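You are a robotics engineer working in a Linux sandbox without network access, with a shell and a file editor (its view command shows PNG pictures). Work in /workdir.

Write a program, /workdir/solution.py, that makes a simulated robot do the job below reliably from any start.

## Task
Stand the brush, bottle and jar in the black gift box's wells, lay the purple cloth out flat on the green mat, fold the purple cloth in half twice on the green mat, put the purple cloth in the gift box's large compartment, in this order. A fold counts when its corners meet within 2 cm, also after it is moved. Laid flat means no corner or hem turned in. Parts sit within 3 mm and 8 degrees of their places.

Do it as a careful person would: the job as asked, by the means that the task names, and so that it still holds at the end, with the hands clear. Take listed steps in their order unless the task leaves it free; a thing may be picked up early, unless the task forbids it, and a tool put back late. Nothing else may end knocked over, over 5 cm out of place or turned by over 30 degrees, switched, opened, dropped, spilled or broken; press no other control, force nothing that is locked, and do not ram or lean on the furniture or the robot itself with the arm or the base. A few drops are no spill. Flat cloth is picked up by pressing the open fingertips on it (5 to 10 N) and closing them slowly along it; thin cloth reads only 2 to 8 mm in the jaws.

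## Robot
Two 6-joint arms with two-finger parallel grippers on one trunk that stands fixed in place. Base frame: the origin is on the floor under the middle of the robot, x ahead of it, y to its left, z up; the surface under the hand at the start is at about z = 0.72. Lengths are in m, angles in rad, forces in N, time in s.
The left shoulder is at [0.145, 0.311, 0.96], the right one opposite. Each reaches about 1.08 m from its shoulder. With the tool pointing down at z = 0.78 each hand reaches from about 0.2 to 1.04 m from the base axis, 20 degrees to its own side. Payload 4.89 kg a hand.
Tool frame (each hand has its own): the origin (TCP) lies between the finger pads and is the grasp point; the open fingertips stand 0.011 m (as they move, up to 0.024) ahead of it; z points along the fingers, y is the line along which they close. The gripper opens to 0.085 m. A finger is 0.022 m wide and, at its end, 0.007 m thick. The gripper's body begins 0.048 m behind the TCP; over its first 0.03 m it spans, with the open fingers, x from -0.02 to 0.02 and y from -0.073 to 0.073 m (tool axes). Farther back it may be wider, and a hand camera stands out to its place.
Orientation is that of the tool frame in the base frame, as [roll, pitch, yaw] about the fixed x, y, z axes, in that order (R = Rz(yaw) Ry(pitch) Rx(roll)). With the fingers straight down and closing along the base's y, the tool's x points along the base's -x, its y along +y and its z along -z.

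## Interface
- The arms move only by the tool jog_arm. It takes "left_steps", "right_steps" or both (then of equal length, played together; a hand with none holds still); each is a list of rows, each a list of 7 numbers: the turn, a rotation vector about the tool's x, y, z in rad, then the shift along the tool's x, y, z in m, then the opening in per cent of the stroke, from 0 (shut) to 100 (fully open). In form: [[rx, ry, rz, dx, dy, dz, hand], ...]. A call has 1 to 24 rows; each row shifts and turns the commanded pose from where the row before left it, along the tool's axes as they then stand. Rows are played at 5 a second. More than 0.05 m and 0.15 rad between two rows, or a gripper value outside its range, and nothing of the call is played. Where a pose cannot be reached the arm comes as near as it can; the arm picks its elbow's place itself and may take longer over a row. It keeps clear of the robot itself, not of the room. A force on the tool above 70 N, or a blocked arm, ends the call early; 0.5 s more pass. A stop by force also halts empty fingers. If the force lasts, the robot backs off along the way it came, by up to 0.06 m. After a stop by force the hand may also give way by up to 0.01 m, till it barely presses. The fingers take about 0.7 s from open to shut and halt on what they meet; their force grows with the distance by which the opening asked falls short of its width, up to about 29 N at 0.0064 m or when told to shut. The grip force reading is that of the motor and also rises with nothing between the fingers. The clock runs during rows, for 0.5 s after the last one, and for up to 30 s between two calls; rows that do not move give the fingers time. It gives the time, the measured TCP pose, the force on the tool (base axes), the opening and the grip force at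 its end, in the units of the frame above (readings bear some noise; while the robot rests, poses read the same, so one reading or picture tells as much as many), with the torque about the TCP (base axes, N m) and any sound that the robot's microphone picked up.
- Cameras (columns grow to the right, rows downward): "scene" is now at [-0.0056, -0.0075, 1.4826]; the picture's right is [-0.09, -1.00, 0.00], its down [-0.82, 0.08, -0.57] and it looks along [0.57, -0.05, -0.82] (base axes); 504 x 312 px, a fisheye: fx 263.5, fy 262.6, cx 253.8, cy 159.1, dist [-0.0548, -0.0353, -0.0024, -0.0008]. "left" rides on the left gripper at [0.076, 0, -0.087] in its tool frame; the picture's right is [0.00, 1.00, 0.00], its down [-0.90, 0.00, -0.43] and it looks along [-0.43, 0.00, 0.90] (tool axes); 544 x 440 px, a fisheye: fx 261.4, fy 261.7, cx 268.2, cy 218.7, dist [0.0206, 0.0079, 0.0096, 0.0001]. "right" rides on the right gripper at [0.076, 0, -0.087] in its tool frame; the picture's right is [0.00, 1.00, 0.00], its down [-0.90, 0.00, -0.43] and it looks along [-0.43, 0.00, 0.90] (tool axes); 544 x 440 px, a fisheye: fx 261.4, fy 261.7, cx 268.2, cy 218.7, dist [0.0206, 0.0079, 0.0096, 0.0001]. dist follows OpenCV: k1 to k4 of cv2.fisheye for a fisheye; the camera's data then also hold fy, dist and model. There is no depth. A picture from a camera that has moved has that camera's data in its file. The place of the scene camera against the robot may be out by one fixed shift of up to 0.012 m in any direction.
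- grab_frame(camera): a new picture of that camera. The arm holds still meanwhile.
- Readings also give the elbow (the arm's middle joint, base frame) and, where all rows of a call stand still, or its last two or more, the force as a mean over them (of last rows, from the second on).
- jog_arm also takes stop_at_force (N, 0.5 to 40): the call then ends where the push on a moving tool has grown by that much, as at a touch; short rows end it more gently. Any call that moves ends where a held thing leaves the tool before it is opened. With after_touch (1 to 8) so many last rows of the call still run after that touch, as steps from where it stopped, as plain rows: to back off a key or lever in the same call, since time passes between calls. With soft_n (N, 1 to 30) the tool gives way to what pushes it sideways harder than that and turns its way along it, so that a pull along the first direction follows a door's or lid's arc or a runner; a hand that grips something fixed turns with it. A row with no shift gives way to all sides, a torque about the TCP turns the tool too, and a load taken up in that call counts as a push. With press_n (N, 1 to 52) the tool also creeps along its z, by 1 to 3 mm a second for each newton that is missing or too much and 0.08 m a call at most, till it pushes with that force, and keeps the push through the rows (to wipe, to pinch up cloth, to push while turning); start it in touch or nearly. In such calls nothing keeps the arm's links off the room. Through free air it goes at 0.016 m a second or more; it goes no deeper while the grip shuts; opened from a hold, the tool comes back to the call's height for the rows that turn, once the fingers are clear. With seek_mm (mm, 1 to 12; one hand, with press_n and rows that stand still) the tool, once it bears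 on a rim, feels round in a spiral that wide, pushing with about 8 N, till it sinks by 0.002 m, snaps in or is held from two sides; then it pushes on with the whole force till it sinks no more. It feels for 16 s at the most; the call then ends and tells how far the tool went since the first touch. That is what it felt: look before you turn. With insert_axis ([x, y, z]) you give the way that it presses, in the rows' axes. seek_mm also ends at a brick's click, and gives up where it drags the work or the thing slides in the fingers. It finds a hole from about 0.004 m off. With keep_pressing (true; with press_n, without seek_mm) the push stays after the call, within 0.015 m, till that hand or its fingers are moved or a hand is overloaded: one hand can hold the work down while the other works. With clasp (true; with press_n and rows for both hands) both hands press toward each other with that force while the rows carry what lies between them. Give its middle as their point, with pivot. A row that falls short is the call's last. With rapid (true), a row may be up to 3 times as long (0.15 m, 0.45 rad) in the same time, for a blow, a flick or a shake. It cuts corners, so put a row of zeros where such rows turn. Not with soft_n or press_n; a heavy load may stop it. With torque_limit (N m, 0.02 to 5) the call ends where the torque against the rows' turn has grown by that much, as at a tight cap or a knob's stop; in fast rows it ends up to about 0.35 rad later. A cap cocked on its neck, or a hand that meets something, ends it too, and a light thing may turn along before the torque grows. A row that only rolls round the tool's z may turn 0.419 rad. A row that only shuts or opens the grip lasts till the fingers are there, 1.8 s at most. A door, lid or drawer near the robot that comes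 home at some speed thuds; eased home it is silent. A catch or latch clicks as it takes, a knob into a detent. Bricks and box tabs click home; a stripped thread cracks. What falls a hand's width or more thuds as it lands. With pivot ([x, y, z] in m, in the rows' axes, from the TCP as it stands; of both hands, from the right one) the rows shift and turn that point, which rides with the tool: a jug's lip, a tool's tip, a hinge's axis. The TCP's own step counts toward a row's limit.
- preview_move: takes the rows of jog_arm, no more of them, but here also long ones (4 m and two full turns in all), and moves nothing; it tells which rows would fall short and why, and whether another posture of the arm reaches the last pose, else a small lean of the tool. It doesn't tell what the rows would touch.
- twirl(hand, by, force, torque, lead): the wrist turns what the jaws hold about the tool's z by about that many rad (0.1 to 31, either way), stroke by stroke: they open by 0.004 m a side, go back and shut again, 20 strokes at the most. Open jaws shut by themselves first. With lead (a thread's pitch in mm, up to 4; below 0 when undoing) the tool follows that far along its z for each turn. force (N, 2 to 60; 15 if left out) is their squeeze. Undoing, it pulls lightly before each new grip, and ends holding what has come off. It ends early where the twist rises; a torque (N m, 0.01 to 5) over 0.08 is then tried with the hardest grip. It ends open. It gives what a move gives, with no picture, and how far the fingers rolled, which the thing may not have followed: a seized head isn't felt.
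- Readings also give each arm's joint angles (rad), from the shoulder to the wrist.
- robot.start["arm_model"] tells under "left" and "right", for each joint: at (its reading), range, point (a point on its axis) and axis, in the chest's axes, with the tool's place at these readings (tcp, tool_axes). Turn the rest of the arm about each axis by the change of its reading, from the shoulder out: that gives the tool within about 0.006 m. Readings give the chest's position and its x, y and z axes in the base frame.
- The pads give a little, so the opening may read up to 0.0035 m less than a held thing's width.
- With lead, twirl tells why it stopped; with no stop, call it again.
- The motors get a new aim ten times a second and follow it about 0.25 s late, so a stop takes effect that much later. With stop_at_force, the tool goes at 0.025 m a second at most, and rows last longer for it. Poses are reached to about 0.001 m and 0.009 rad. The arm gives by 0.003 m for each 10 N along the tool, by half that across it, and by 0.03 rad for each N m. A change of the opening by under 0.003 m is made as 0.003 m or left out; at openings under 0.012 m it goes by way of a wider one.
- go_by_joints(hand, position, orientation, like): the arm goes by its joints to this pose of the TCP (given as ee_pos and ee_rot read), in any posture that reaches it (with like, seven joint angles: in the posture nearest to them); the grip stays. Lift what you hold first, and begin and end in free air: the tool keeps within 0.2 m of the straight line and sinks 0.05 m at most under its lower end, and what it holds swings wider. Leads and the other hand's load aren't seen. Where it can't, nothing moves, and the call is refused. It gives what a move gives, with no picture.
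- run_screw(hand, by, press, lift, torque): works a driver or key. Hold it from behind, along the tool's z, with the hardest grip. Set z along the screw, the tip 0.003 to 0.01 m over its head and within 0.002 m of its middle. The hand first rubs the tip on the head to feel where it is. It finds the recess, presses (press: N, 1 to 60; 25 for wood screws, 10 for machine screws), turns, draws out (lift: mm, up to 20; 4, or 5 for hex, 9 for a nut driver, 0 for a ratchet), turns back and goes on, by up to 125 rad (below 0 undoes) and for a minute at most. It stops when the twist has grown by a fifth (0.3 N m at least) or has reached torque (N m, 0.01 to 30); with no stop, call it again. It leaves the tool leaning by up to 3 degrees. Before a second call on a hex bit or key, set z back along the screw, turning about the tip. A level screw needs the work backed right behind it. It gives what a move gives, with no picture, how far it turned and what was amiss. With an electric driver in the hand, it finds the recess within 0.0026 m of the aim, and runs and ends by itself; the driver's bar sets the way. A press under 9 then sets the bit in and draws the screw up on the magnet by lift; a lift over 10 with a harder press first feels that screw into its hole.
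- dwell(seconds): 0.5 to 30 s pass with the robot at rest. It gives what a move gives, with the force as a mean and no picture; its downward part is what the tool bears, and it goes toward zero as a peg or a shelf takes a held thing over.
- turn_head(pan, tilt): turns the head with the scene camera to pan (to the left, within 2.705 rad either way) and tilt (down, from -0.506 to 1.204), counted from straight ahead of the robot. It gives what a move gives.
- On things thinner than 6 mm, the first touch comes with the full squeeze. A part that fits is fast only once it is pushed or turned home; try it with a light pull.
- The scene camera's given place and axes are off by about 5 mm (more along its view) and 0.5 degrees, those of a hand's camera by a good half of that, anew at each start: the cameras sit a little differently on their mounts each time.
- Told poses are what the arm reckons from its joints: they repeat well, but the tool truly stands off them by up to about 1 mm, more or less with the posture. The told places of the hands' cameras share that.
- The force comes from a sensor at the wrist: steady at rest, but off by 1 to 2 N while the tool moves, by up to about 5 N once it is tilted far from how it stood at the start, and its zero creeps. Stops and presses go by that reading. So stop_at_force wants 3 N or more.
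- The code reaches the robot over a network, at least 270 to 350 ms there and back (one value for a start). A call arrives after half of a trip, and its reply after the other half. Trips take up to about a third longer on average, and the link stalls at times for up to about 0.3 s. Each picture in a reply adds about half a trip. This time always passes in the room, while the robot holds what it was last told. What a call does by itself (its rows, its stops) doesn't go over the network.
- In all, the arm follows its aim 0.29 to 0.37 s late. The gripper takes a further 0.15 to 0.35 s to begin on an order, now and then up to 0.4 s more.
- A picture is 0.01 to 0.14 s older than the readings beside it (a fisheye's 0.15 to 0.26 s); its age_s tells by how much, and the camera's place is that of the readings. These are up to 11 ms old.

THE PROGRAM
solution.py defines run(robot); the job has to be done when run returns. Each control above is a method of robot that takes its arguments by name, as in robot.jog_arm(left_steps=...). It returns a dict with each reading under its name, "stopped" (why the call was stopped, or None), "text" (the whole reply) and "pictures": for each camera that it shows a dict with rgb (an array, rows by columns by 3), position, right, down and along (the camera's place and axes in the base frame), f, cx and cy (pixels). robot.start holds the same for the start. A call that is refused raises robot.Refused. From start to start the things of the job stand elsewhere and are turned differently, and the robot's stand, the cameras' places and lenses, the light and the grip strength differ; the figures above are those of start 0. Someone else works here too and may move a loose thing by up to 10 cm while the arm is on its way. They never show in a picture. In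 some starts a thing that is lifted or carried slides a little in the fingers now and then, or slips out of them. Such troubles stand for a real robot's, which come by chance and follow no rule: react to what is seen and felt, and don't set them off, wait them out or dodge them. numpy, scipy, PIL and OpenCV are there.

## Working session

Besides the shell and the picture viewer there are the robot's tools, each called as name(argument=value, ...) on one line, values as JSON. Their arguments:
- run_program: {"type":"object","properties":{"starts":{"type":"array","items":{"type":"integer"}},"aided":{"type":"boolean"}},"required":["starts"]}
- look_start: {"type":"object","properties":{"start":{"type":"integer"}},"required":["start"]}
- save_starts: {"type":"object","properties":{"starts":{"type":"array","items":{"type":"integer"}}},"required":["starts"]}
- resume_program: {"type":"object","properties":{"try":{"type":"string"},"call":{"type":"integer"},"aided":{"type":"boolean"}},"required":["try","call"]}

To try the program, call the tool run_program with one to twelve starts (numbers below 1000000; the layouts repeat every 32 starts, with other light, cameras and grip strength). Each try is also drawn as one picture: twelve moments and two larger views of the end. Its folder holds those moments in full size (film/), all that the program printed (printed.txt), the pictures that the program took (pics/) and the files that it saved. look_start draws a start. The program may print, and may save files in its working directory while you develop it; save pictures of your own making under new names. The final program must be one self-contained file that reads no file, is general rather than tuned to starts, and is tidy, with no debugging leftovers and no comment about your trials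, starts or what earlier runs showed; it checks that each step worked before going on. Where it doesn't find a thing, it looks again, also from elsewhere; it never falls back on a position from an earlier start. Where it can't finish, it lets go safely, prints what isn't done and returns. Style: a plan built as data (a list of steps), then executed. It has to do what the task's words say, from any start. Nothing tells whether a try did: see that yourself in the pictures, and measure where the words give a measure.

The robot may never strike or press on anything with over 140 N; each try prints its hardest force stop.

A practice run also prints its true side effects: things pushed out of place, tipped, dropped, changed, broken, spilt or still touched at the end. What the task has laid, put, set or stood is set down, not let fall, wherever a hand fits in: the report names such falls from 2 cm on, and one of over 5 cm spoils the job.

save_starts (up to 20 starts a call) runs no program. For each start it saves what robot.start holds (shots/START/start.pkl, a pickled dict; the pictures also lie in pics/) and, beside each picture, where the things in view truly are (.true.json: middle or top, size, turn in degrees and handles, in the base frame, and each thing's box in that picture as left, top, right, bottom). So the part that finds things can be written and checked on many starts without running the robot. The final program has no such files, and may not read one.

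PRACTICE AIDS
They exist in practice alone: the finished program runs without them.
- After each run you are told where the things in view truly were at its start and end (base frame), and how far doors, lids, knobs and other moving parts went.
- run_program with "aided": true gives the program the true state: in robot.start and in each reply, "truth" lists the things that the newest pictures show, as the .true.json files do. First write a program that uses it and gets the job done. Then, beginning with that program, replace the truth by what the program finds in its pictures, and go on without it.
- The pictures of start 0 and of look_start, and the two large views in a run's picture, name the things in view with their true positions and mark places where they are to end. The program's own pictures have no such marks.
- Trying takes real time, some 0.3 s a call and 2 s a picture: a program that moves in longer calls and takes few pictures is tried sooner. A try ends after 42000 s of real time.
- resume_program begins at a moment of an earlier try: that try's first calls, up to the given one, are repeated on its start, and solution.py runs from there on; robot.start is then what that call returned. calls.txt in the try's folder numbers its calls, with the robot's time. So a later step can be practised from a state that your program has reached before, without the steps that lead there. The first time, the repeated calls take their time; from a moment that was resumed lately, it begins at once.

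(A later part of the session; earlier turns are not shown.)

```bash
cd /workdir; python3 dev/grid.py 009 165 'kite|laid|edge|flat'; grep -E "FOLD|real|SHORT|stopped" runs/009_*/log.txt | cut -c10-190
```

```text
(1815, 1980)
start10/log.txt: 297.3 real 2203.1438586711884
start12/log.txt: 286.5 real 2561.2671875953674
start13/log.txt: 268.3 real 1914.8980691432953
start14/log.txt: 268.1 real 2290.015717983246
start16/log.txt:  73.7 stopped stopped in row 3 (left hand): the held thing left the tool; the commanded pose is now the measured one
start16/log.txt: 216.3 stopped stopped in row 8 (left hand): the held thing left the tool; the commanded pose is now the measured one
start16/log.txt: 346.7 real 2730.7388184070587
start18/log.txt: 181.3 SHORT {'left': (array([0.365, 0.151, 0.808, 0.983, 0.002, 0.004]), array([ 0.366,  0.15 ,  0.815,  0.983,  0.009, -0.001])), 'right': (array([ 0.364, -0.099, 
start18/log.txt: 220.8 SHORT {'right': (array([ 0.393, -0.014,  0.87 ,  0.585,  0.001, -0.005]), array([0.396, 0.132, 0.754, 0.815, 0.   , 0.   ]))}  11 (row 11: the arm would meet 
start18/log.txt: 223.0 SHORT {'right': (array([ 0.393, -0.014,  0.87 ,  0.583,  0.002, -0.003]), array([0.396, 0.132, 0.73 , 0.815, 0.   , 0.   ]))} ed as far as the arm can: row 1 
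start18/log.txt: 230.4 SHORT {'right': (array([ 0.393, -0.014,  0.87 ,  0.585,  0.001, -0.004]), array([0.401, 0.126, 0.754, 0.815, 0.   , 0.   ]))} ed as far as the arm can: row 2 
start18/log.txt: 232.6 SHORT {'right': (array([ 0.393, -0.014,  0.869,  0.583,  0.   , -0.004]), array([0.401, 0.126, 0.73 , 0.815, 0.   , 0.   ]))} ached as far as the arm can: row
start18/log.txt: 241.0 real 1733.3437869548798
start21/log.txt: 286.6 real 2222.885891199112
start31/log.txt: 339.3 real 2680.7712228298187
start4/log.txt:  76.8 SHORT {'left': (array([ 0.498, -0.031,  0.864, -1.403, -0.003, -0.006]), array([ 0.482, -0.07 ,  0.754, -1.798,  0.   ,  0.   ]))} ight_joint angles: [0.597, 0
start4/log.txt:  78.8 SHORT {'left': (array([ 0.495, -0.038,  0.84 , -1.48 , -0.003, -0.005]), array([ 0.482, -0.07 ,  0.73 , -1.798,  0.   ,  0.   ]))} ight_joint angles: [0.597, 0
start4/log.txt:  83.5 SHORT {'left': (array([ 0.491, -0.045,  0.845, -1.554, -0.007, -0.   ]), array([ 0.475, -0.068,  0.754, -1.798,  0.   ,  0.   ]))} right_joint angles: [0.599, 
start4/log.txt:  84.6 SHORT {'left': (array([ 0.491, -0.045,  0.844, -1.552, -0.01 , -0.002]), array([ 0.475, -0.068,  0.73 , -1.798,  0.   ,  0.   ]))} right_joint angles: [0.599, 
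start4/log.txt: 353.1 real 3023.1570699214935
start7/log.txt: 183.5 stopped stopped in row 5 (right hand): the held thing left the tool; the commanded pose is now the measured one
start7/log.txt: 350.9 real 2609.187445163727
start8/log.txt:  76.3 SHORT {'right': (array([ 0.467, -0.19 ,  0.834,  1.596, -0.002,  0.003]), array([ 0.457, -0.178,  0.754,  1.759,  0.   ,  0.   ]))} the arm can: row 14 (row 14
start8/log.txt:  77.4 SHORT {'right': (array([ 0.467, -0.191,  0.834,  1.594, -0.002,  0.003]), array([ 0.457, -0.178,  0.73 ,  1.759,  0.   ,  0.   ]))} s far as the arm can: row 1
start8/log.txt:  82.1 SHORT {'right': (array([ 0.462, -0.188,  0.838,  1.646, -0.002,  0.004]), array([ 0.449, -0.18 ,  0.754,  1.759,  0.   ,  0.   ]))} s far as the arm can: row 2
start8/log.txt:  83.2 SHORT {'right': (array([ 0.462, -0.188,  0.838,  1.646, -0.002,  0.004]), array([ 0.449, -0.18 ,  0.73 ,  1.759,  0.   ,  0.   ]))}  as far as the arm can: row
start8/log.txt: 296.5 FOLD1 small 0 [array([0.006, 0.004, 0.009]), array([0.01 , 0.001, 0.002])]
start8/log.txt: 323.3 FOLD2 0.022 45 [[0.018, 0.036, -0.005], [-0.037, -0.04, 0.014], [0.005, 0.003, -0.005], [0.015, 0.002, -0.005]]
start8/log.txt: 323.3 real 2577.0172760486603
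start9/log.txt:  88.6 SHORT {'right': (array([ 0.471, -0.14 ,  0.764,  0.284,  0.016, -0.019]), array([ 0.467, -0.14 ,  0.754,  0.282,  0.   ,  0.   ])), 'left': (array([ 0.584,  0.
start9/log.txt: 131.5 stopped stopped in row 6 (left hand): the held thing left the tool; the commanded pose is now the measured one
start9/log.txt: 152.4 FOLD1 small 0 [array([-0.004, -0.005,  0.002]), array([-0.005,  0.009,  0.009])]
start9/log.txt: 179.0 FOLD2 0.022 45 [[0.002, -0.009, -0.002], [0.001, -0.013, -0.003], [-0.004, 0.013, 0.006], [-0.001, 0.008, -0.003]]
start9/log.txt: 179.0 real 1194.314706325531
```

View /workdir/v/a.png

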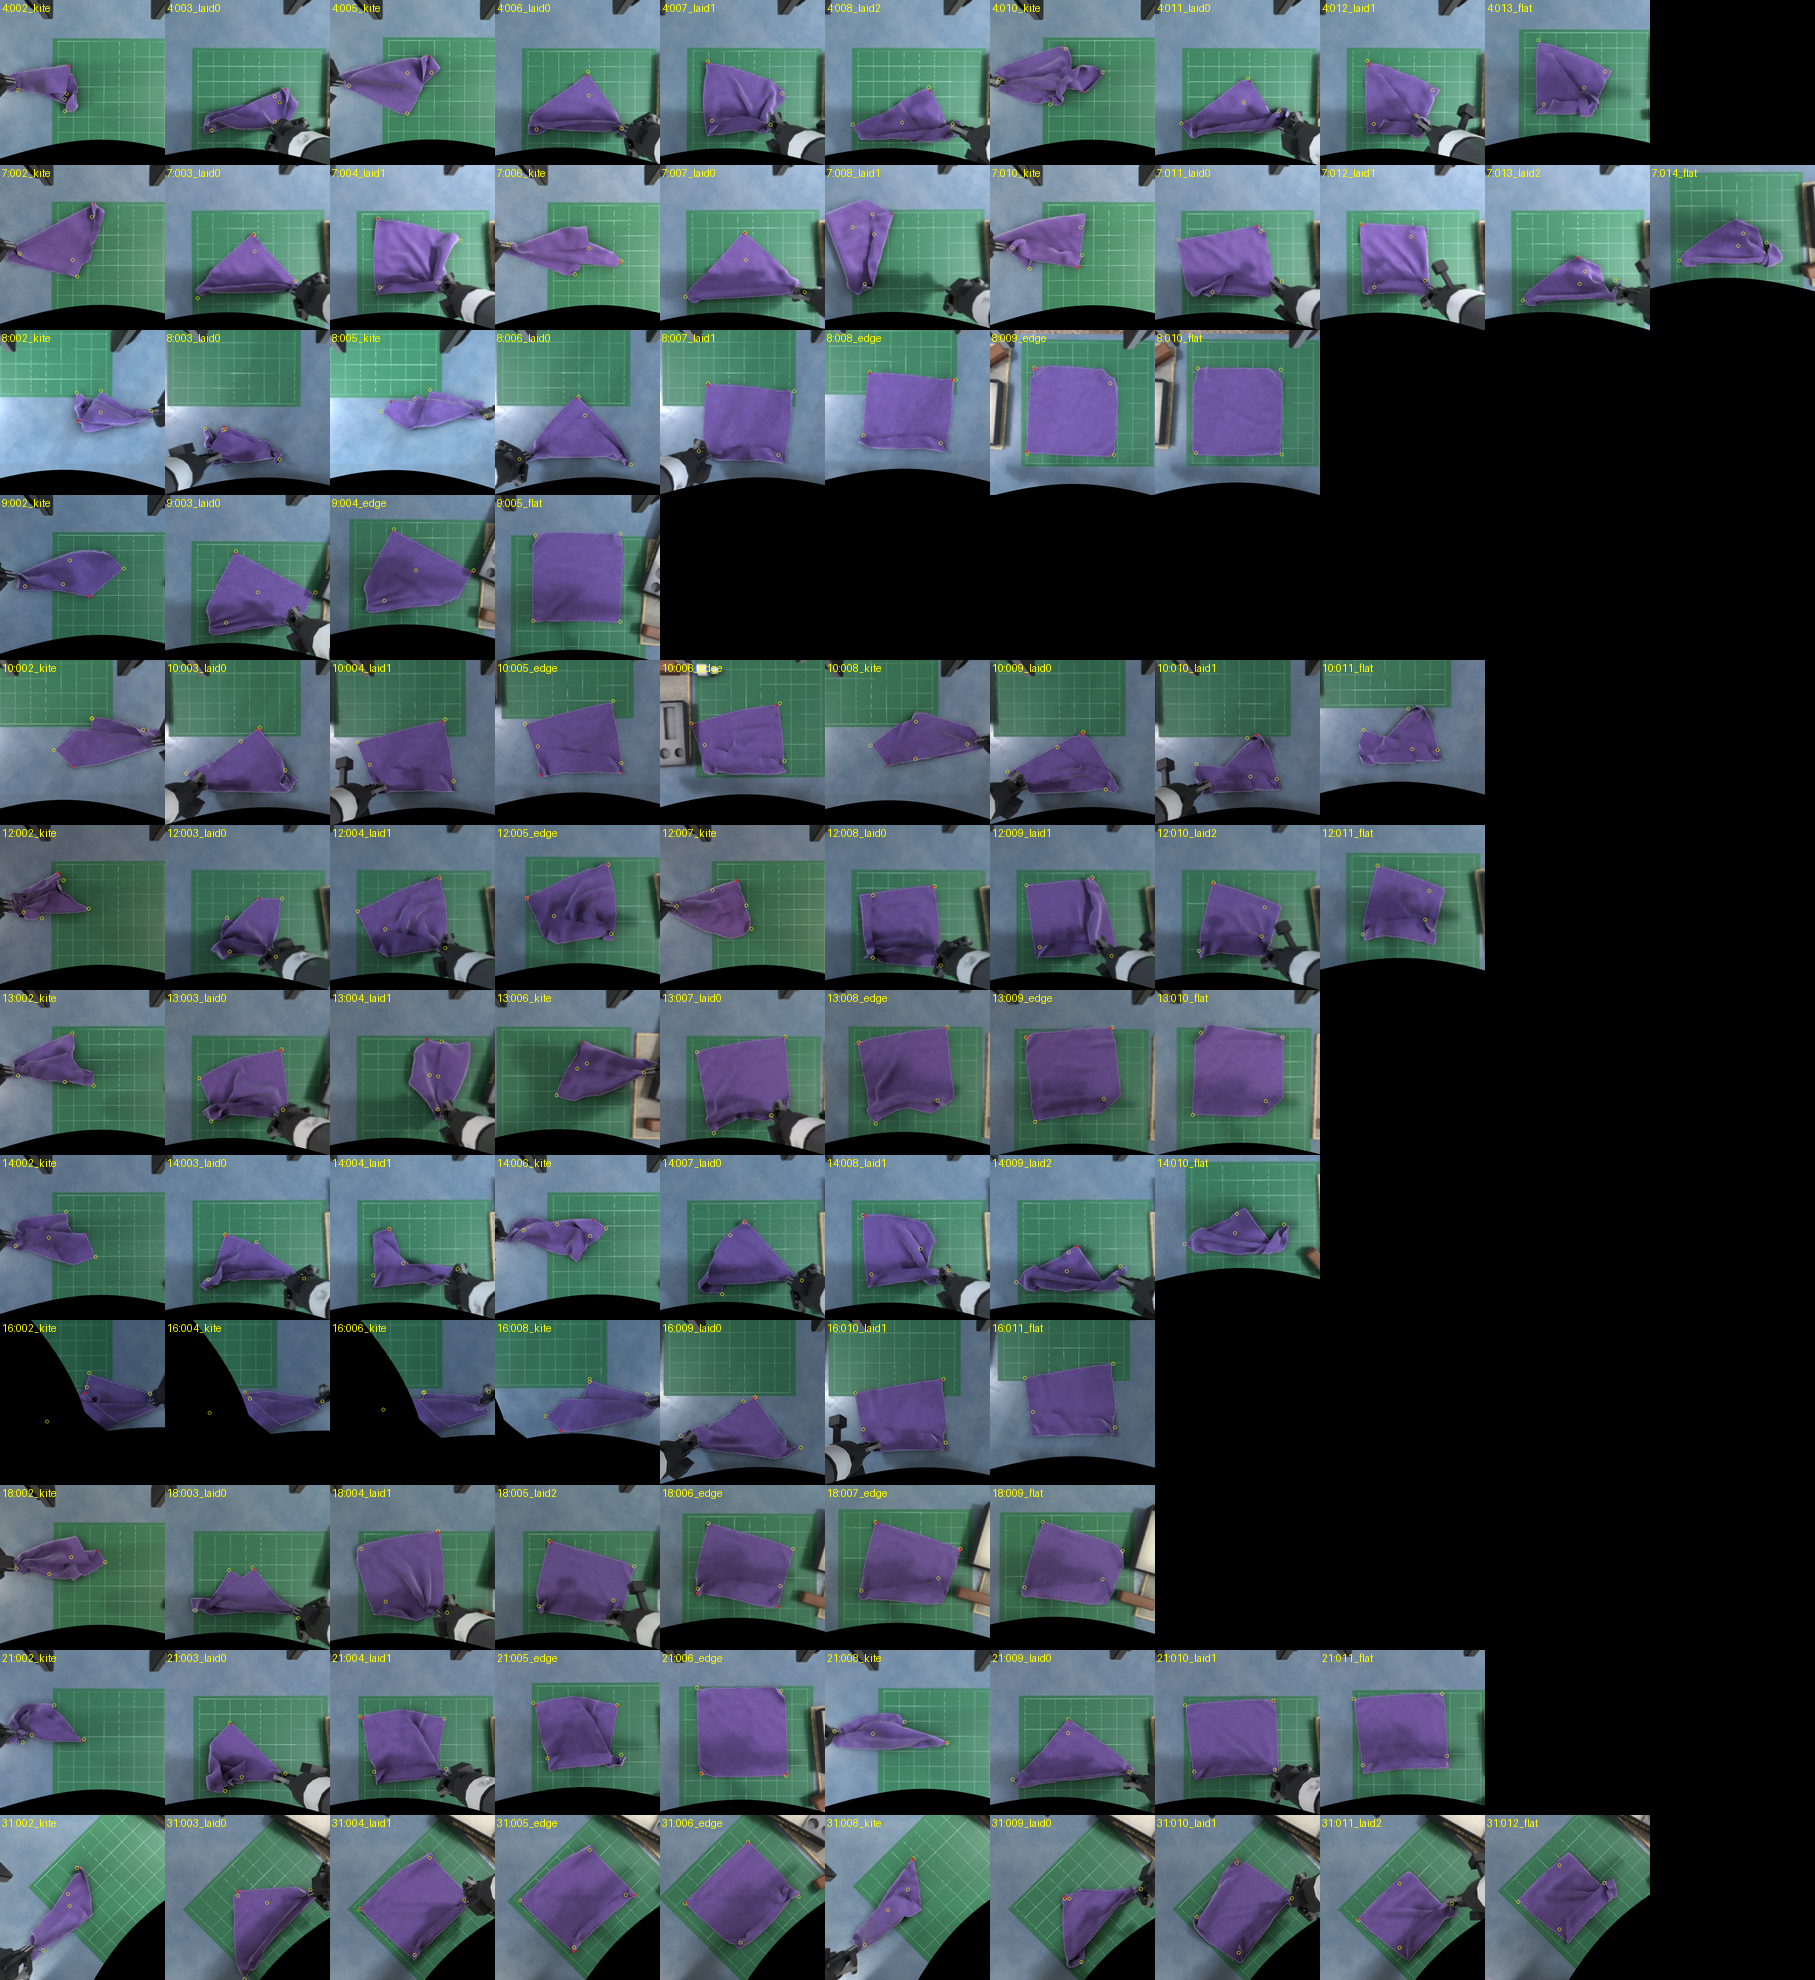

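```bash
cd /workdir; ls; ls dev; wc -l dev/*.py; ls runs | head -80
```

```text
__pycache__
dev
pics
runs
shots
solution.py
start0
v
aid.py
base.py
core.py
dbg.py
e1.py
e2.py
e3.py
e4.py
e5.py
e6.py
grid.py
mont.py
sheet.py
   12 dev/aid.py
  141 dev/base.py
  257 dev/core.py
   43 dev/dbg.py
   30 dev/e1.py
   23 dev/e2.py
   51 dev/e3.py
  123 dev/e4.py
  118 dev/e5.py
  275 dev/e6.py
   19 dev/grid.py
   16 dev/mont.py
   78 dev/sheet.py
 1186 total
003_start4
004_start4
005_start4
006_start1
006_start12
006_start13
006_start7
006_start8
006_start9
007_start1
007_start12
007_start16
007_start31
007_start4
007_start7
007_start8
007_start9
008_start12
009_start10
009_start12
009_start13
009_start14
009_start16
009_start18
009_start21
009_start31
009_start4
009_start7
009_start8
009_start9
```

```bash
cd /workdir; cat dev/core.py dev/dbg.py
```

```text
import numpy as np
import cv2
from scipy import ndimage, optimize
from scipy.spatial.transform import Rotation

HANDS = ("left", "right")
OTHER = {"left": "right", "right": "left"}
TABLE = 0.72


class Trouble(Exception):
    """A step did not work out and has to be taken up again."""


# ---------------------------------------------------------------- geometry

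def unit(v):
    v = np.asarray(v, float)
    return v / (np.linalg.norm(v) + 1e-12)


def length(v):
    return float(np.linalg.norm(v))


def wrap(angle, period=2 * np.pi):
    return (angle + period / 2) % period - period / 2


def heading(angle):
    return np.array([np.cos(angle), np.sin(angle)])


def bearing(v):
    return float(np.arctan2(v[1], v[0]))


def leftward(v):
    return np.array([-v[1], v[0]])


def pose(xy, z, yaw=0.0, lean=(0.0, 0.0)):
    """A hand's pose: its place, the way its camera faces, and the way its fingers lean off plumb."""
    return np.array([xy[0], xy[1], z, yaw, lean[0], lean[1]], float)


def shifted(q, xy=(0.0, 0.0), z=0.0, yaw=0.0):
    return q + pose(xy, z, yaw)


def axes_of(q):
    plumb = Rotation.from_euler("yz", [np.pi, q[3]])
    return (Rotation.from_rotvec([q[5], -q[4], 0.0]) * plumb).as_matrix()


# ---------------------------------------------------------------- cameras

class View:
    """One fisheye picture with its camera's place."""

    ANGLES = np.linspace(0.0, 1.35, 1400)

    def __init__(self, picture):
        self.rgb = np.ascontiguousarray(picture["rgb"])
        self.place = np.array(picture["position"], float)
        self.axes = np.array([picture["right"], picture["down"], picture["along"]], float).T
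        self.focal = np.array([picture["f"], picture.get("fy", picture["f"])], float)
        self.middle = np.array([picture["cx"], picture["cy"]], float)
        self.dist = np.array(picture.get("dist", np.zeros(4)), float)

    def _bend(self, t):
        k, s = self.dist, t * t
        return t * (1 + s * (k[0] + s * (k[1] + s * (k[2] + s * k[3]))))

    def project(self, points):
        q = (np.asarray(points, float) - self.place) @ self.axes
        r = np.hypot(q[..., 0], q[..., 1]) + 1e-12
        t = np.minimum(np.arctan2(r, q[..., 2]), self.ANGLES[-1])
        return q[..., :2] * (self._bend(t) / r)[..., None] * self.focal + self.middle

    def rays(self, pixels):
        d = (np.asarray(pixels, float) - self.middle) / self.focal
        r = np.hypot(d[..., 0], d[..., 1]) + 1e-12
        t = np.interp(r, self._bend(self.ANGLES), self.ANGLES)
        return np.concatenate([d * (np.sin(t) / r)[..., None], np.cos(t)[..., None]], -1) @ self.axes.T

    def on_level(self, pixels, z):
        d = self.rays(pixels)
        return (self.place + d * ((z - self.place[2]) / np.minimum(d[..., 2], -1e-3))[..., None])[..., :2]

    def sample(self, image, points):
        px = self.project(points).astype(np.float32)
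        return cv2.remap(image, px[..., 0], px[..., 1], cv2.INTER_LINEAR)


class Chart:
    """A square grid on a level plane; its columns run along x, its rows along y."""

    def __init__(self, centre, half, cell):
        self.cell = cell
        self.size = int(round(2 * half / cell))
        self.origin = np.asarray(centre[:2], float) - half

    def points(self, z):
        u, v = np.meshgrid(np.arange(self.size), np.arange(self.size))
        xy = self.place(np.stack([u, v], -1))
        return np.concatenate([xy, np.full(u.shape + (1,), z)], -1)

    def place(self, cells):
        return self.origin + np.asarray(cells, float) * self.cell

    def cells(self, xy):
        return (np.asarray(xy, float) - self.origin) / self.cell


# ---------------------------------------------------------------- arms

class Arms:
    """Both arms, moved through poses in the base frame."""

    REACH = 0.800            # shoulder to first wrist joint, a little short of a straight elbow
    WRIST_SIDE, WRIST_OUT, WRIST_BACK = 0.1333, 0.0997, 0.242
    ROLL = 2.9

    def __init__(self, robot):
        self.robot = robot
        self.readings = dict(robot.start)
        self.grip = {h: 100.0 for h in HANDS}
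        chest = np.array(robot.start["chest position"])
        self.shoulder = {h: chest + robot.start["arm_model"][h]["point"][0] for h in HANDS}

    def call(self, control, **arguments):
        reply = getattr(self.robot, control)(**arguments)
        self.readings.update(reply)
        return reply

    def look(self, camera):
        view = View(self.call("grab_frame", camera=camera)["pictures"][camera])
        view.opening = self.grip.get(camera)
        DBG.saw(self, camera, view)  # dbg
        return view

    def place(self, hand):
        return np.array(self.readings[hand + "_ee_pos"], float)

    def axes(self, hand):
        return Rotation.from_euler("xyz", self.readings[hand + "_ee_rot"]).as_matrix()

    def opening(self, hand):
        return self.readings[hand + "_opening"]

    def force(self, hand):
        return np.array(self.readings[hand + "_force"], float)

    def pose(self, hand):
        axes = self.axes(hand)
        lean = unit(axes[:2, 2]) * np.arccos(np.clip(-axes[2, 2], -1, 1))
        plumb = Rotation.from_rotvec([-lean[1], lean[0], 0.0]).as_matrix() @ axes
        place = self.place(hand)
        q = pose(place, place[2], bearing(-plumb[:2, 0]), lean)
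        roll = self.readings[hand + "_joint angles"][6] * (1 if hand == "left" else -1)
        about = self.posture(hand, q)[0] + roll
        q[3] = about + wrap(q[3] - about)
        return q

    def posture(self, hand, q):
        """The way the arm points, and how far it is stretched, with the hand at q."""
        along = axes_of(q)[:, 2]
        wrist = q[:3] - self.WRIST_BACK * along - self.shoulder[hand]
        side = self.WRIST_SIDE * (1 if hand == "left" else -1)
        azimuth = bearing(wrist) + np.arcsin(np.clip(side / length(wrist[:2]), -1, 1))
        normal = np.append(leftward(heading(azimuth)), 0.0)
        joint = wrist - self.WRIST_OUT * unit(np.cross(along, normal))
        return azimuth, float(np.hypot(joint[:2] @ heading(azimuth), joint[2]))

    def azimuth(self, hand, xy):
        return self.posture(hand, pose(xy, TABLE))[0]

    def easy_yaw(self, hand, xy, yaw, period=np.pi):
        """Of the yaws that do the same, the one that turns the wrist least."""
        ahead = self.azimuth(hand, xy)
        return ahead + wrap(yaw - ahead, period)

    def leaned(self, hand, q, way=None, most=1.2):
        """q, leaning further (outward, or along `way`) just enough to be reached; None if that fails."""
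        way = unit(q[:2] - self.shoulder[hand][:2]) if way is None else way

        def excess(lean):
            return self.posture(hand, q + pose((0, 0), 0, 0, way * lean))[1] - self.REACH
        if excess(0.0) <= 0:
            return q
        if excess(most) > 0:
            return None
        return q + pose((0, 0), 0, 0, way * optimize.brentq(excess, 0.0, most, xtol=1e-3))

    def within_reach(self, hand, q):
        """The nearest pose to q that the arm reaches: leaning outward, and drawn in if that is too little."""
        inward = unit(self.shoulder[hand][:2] - q[:2])
        most = max(1.2 - length(q[4:]), 0.01)
        for step in range(150):
            reached = self.leaned(hand, shifted(q, inward * 0.004 * step), most=most)
            if reached is not None:
                ahead = self.posture(hand, reached)[0]
                return shifted(reached, yaw=np.clip(q[3], ahead - self.ROLL, ahead + self.ROLL) - q[3])
        return q

    def play(self, paths, **options):
        """Play one (pose, grip) a row for each hand named; returns why it stopped, or None."""
        rows = {}
        for hand, path in paths.items():
            place, axes = self.place(hand), self.axes(hand)
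            rows[hand] = []
            for q, grip in path:
                turned = axes_of(q)
                turn = Rotation.from_matrix(axes.T @ turned).as_rotvec()
                rows[hand].append([*turn, *(axes.T @ (q[:3] - place)), float(grip)])
                place, axes = q[:3], turned
        count = len(next(iter(rows.values())))
        for first in range(0, count, 24):
            reply = self.call("jog_arm", **{h + "_steps": rows[h][first:first + 24] for h in rows}, **options)
            for hand in rows:
                self.grip[hand] = rows[hand][min(first + 24, count) - 1][6]
            if reply.get("stopped"):
                "as much as was asked" in reply["stopped"] or DBG.log("stopped", reply["stopped"][:110])  # dbg
                return reply["stopped"]
        return None

    def move(self, routes, grips=None, step=0.045, rest=0, **options):
        """Take each hand named through its list of poses, in step with the other."""
        grips = {**self.grip, **(grips or {})}
        paths = {h: [self.pose(h)] for h in routes}
        for leg in range(max(len(route) for route in routes.values())):
            ends = {h: (paths[h][-1], route[min(leg, len(route) - 1)]) for h, route in routes.items()}
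            count = 1
            while True:
                legs = {h: [self.within_reach(h, a + (b - a) * i / count) for i in range(1, count + 1)]
                        for h, (a, b) in ends.items()}
                jumps = np.concatenate([np.diff([ends[h][0]] + legs[h], axis=0) for h in legs])
                over = max(np.linalg.norm(jumps[:, :3], axis=1).max() / step,
                           np.linalg.norm(jumps[:, 3:], axis=1).max() / 0.135)
                if over <= 1 or count > 200:
                    break
                count = max(count + 1, int(count * over))
            for hand in routes:
                paths[hand] += legs[hand]
        paths = {h: path[1:] + [path[-1]] * rest for h, path in paths.items()}
        stopped = self.play({h: [(q, grips[h]) for q in path] for h, path in paths.items()}, **options)
        self.shortfall = max(length(self.place(h) - paths[h][-1][:3]) for h in paths)
        if self.shortfall > 0.006 and not stopped: DBG.log("SHORT", {h: (np.round(self.pose(h), 3), np.round(paths[h][-1], 3)) for h in paths}, self.readings["text"][-300:])  # dbg
        return stopped

    def go(self, hand, *route, grip=None, **options):
        return self.move({hand: route}, None if grip is None else {hand: grip}, **options)

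    def set_grips(self, grips, rest=2):
        return self.play({h: [(self.pose(h), grip)] * rest for h, grip in grips.items()})


import time, os, pickle, traceback
class _Dbg:
    def __init__(self):
        self.f = open('log.txt', 'w'); self.n = 0; self.arms = None; self.truth = {}; self.t0 = time.time(); self.views = 0
        os.makedirs('d', exist_ok=True)
    def now(self):
        return self.arms.readings['t'] if self.arms else 0
    def log(self, *a):
        with np.printoptions(precision=4, suppress=True, linewidth=200):
            print('%6.1f' % self.now(), *a, file=self.f, flush=True)
    def note(self, r):
        for t in r.get('truth') or []:
            self.truth[t['name']] = t
    def saw(self, arms, cam, view):
        self.arms = arms; self.note(arms.readings); self.views += 1
        view.id = self.views; view.cam = cam
        pickle.dump(dict(view={k: v for k, v in view.__dict__.items()}, truth=dict(self.truth), readings={k: v for k, v in arms.readings.items() if k not in ('pictures', 'truth', 'text', 'arm_model')}), open('d/v%03d.pkl' % self.views, 'wb'))
    def corners(self):
        t = self.truth.get('purple cloth')
        return None if t is None else np.array(t['own_corners'])
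    def cloth(self, tag):
        t = self.truth.get('purple cloth')
        if t:
            c = np.array(t['own_corners'])
            self.log(tag, 'TRUE open', t['lies_open'], 'top', t['top_z'], 'sides', np.linalg.norm(c - np.roll(c, -1, 0), axis=1).round(3), t['own_corners'], {k: v for k, v in t.items() if k not in ('name','centre','corners','own_corners','lies_open','top_z','box')})
    def pic(self, tag, view, centre, half=0.27, marks=(), outline=None, z=0.722, size=360):
        ch = Chart(centre, half, 2 * half / size)
        im = view.sample(view.rgb, ch.points(z)).copy()
        P = lambda p: tuple(int(round(x)) for x in ch.cells(p[:2]))
        if outline is not None:
            for p in outline[::3]: cv2.circle(im, P(p), 0, (255, 255, 255), -1)
        c = self.corners()
        if c is not None:
            for p in c: cv2.circle(im, P(p), 4, (255, 255, 0), 1)
        for p in marks: cv2.drawMarker(im, P(p), (255, 0, 0), cv2.MARKER_CROSS, 9, 1)
        im = np.ascontiguousarray(im.transpose(1, 0, 2)[::-1, ::-1])
        self.save(tag, im)
    def save(self, tag, im):
        self.n += 1
        cv2.imwrite('d/%03d_%s.png' % (self.n, tag), im[..., ::-1])
DBG = _Dbg()
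```

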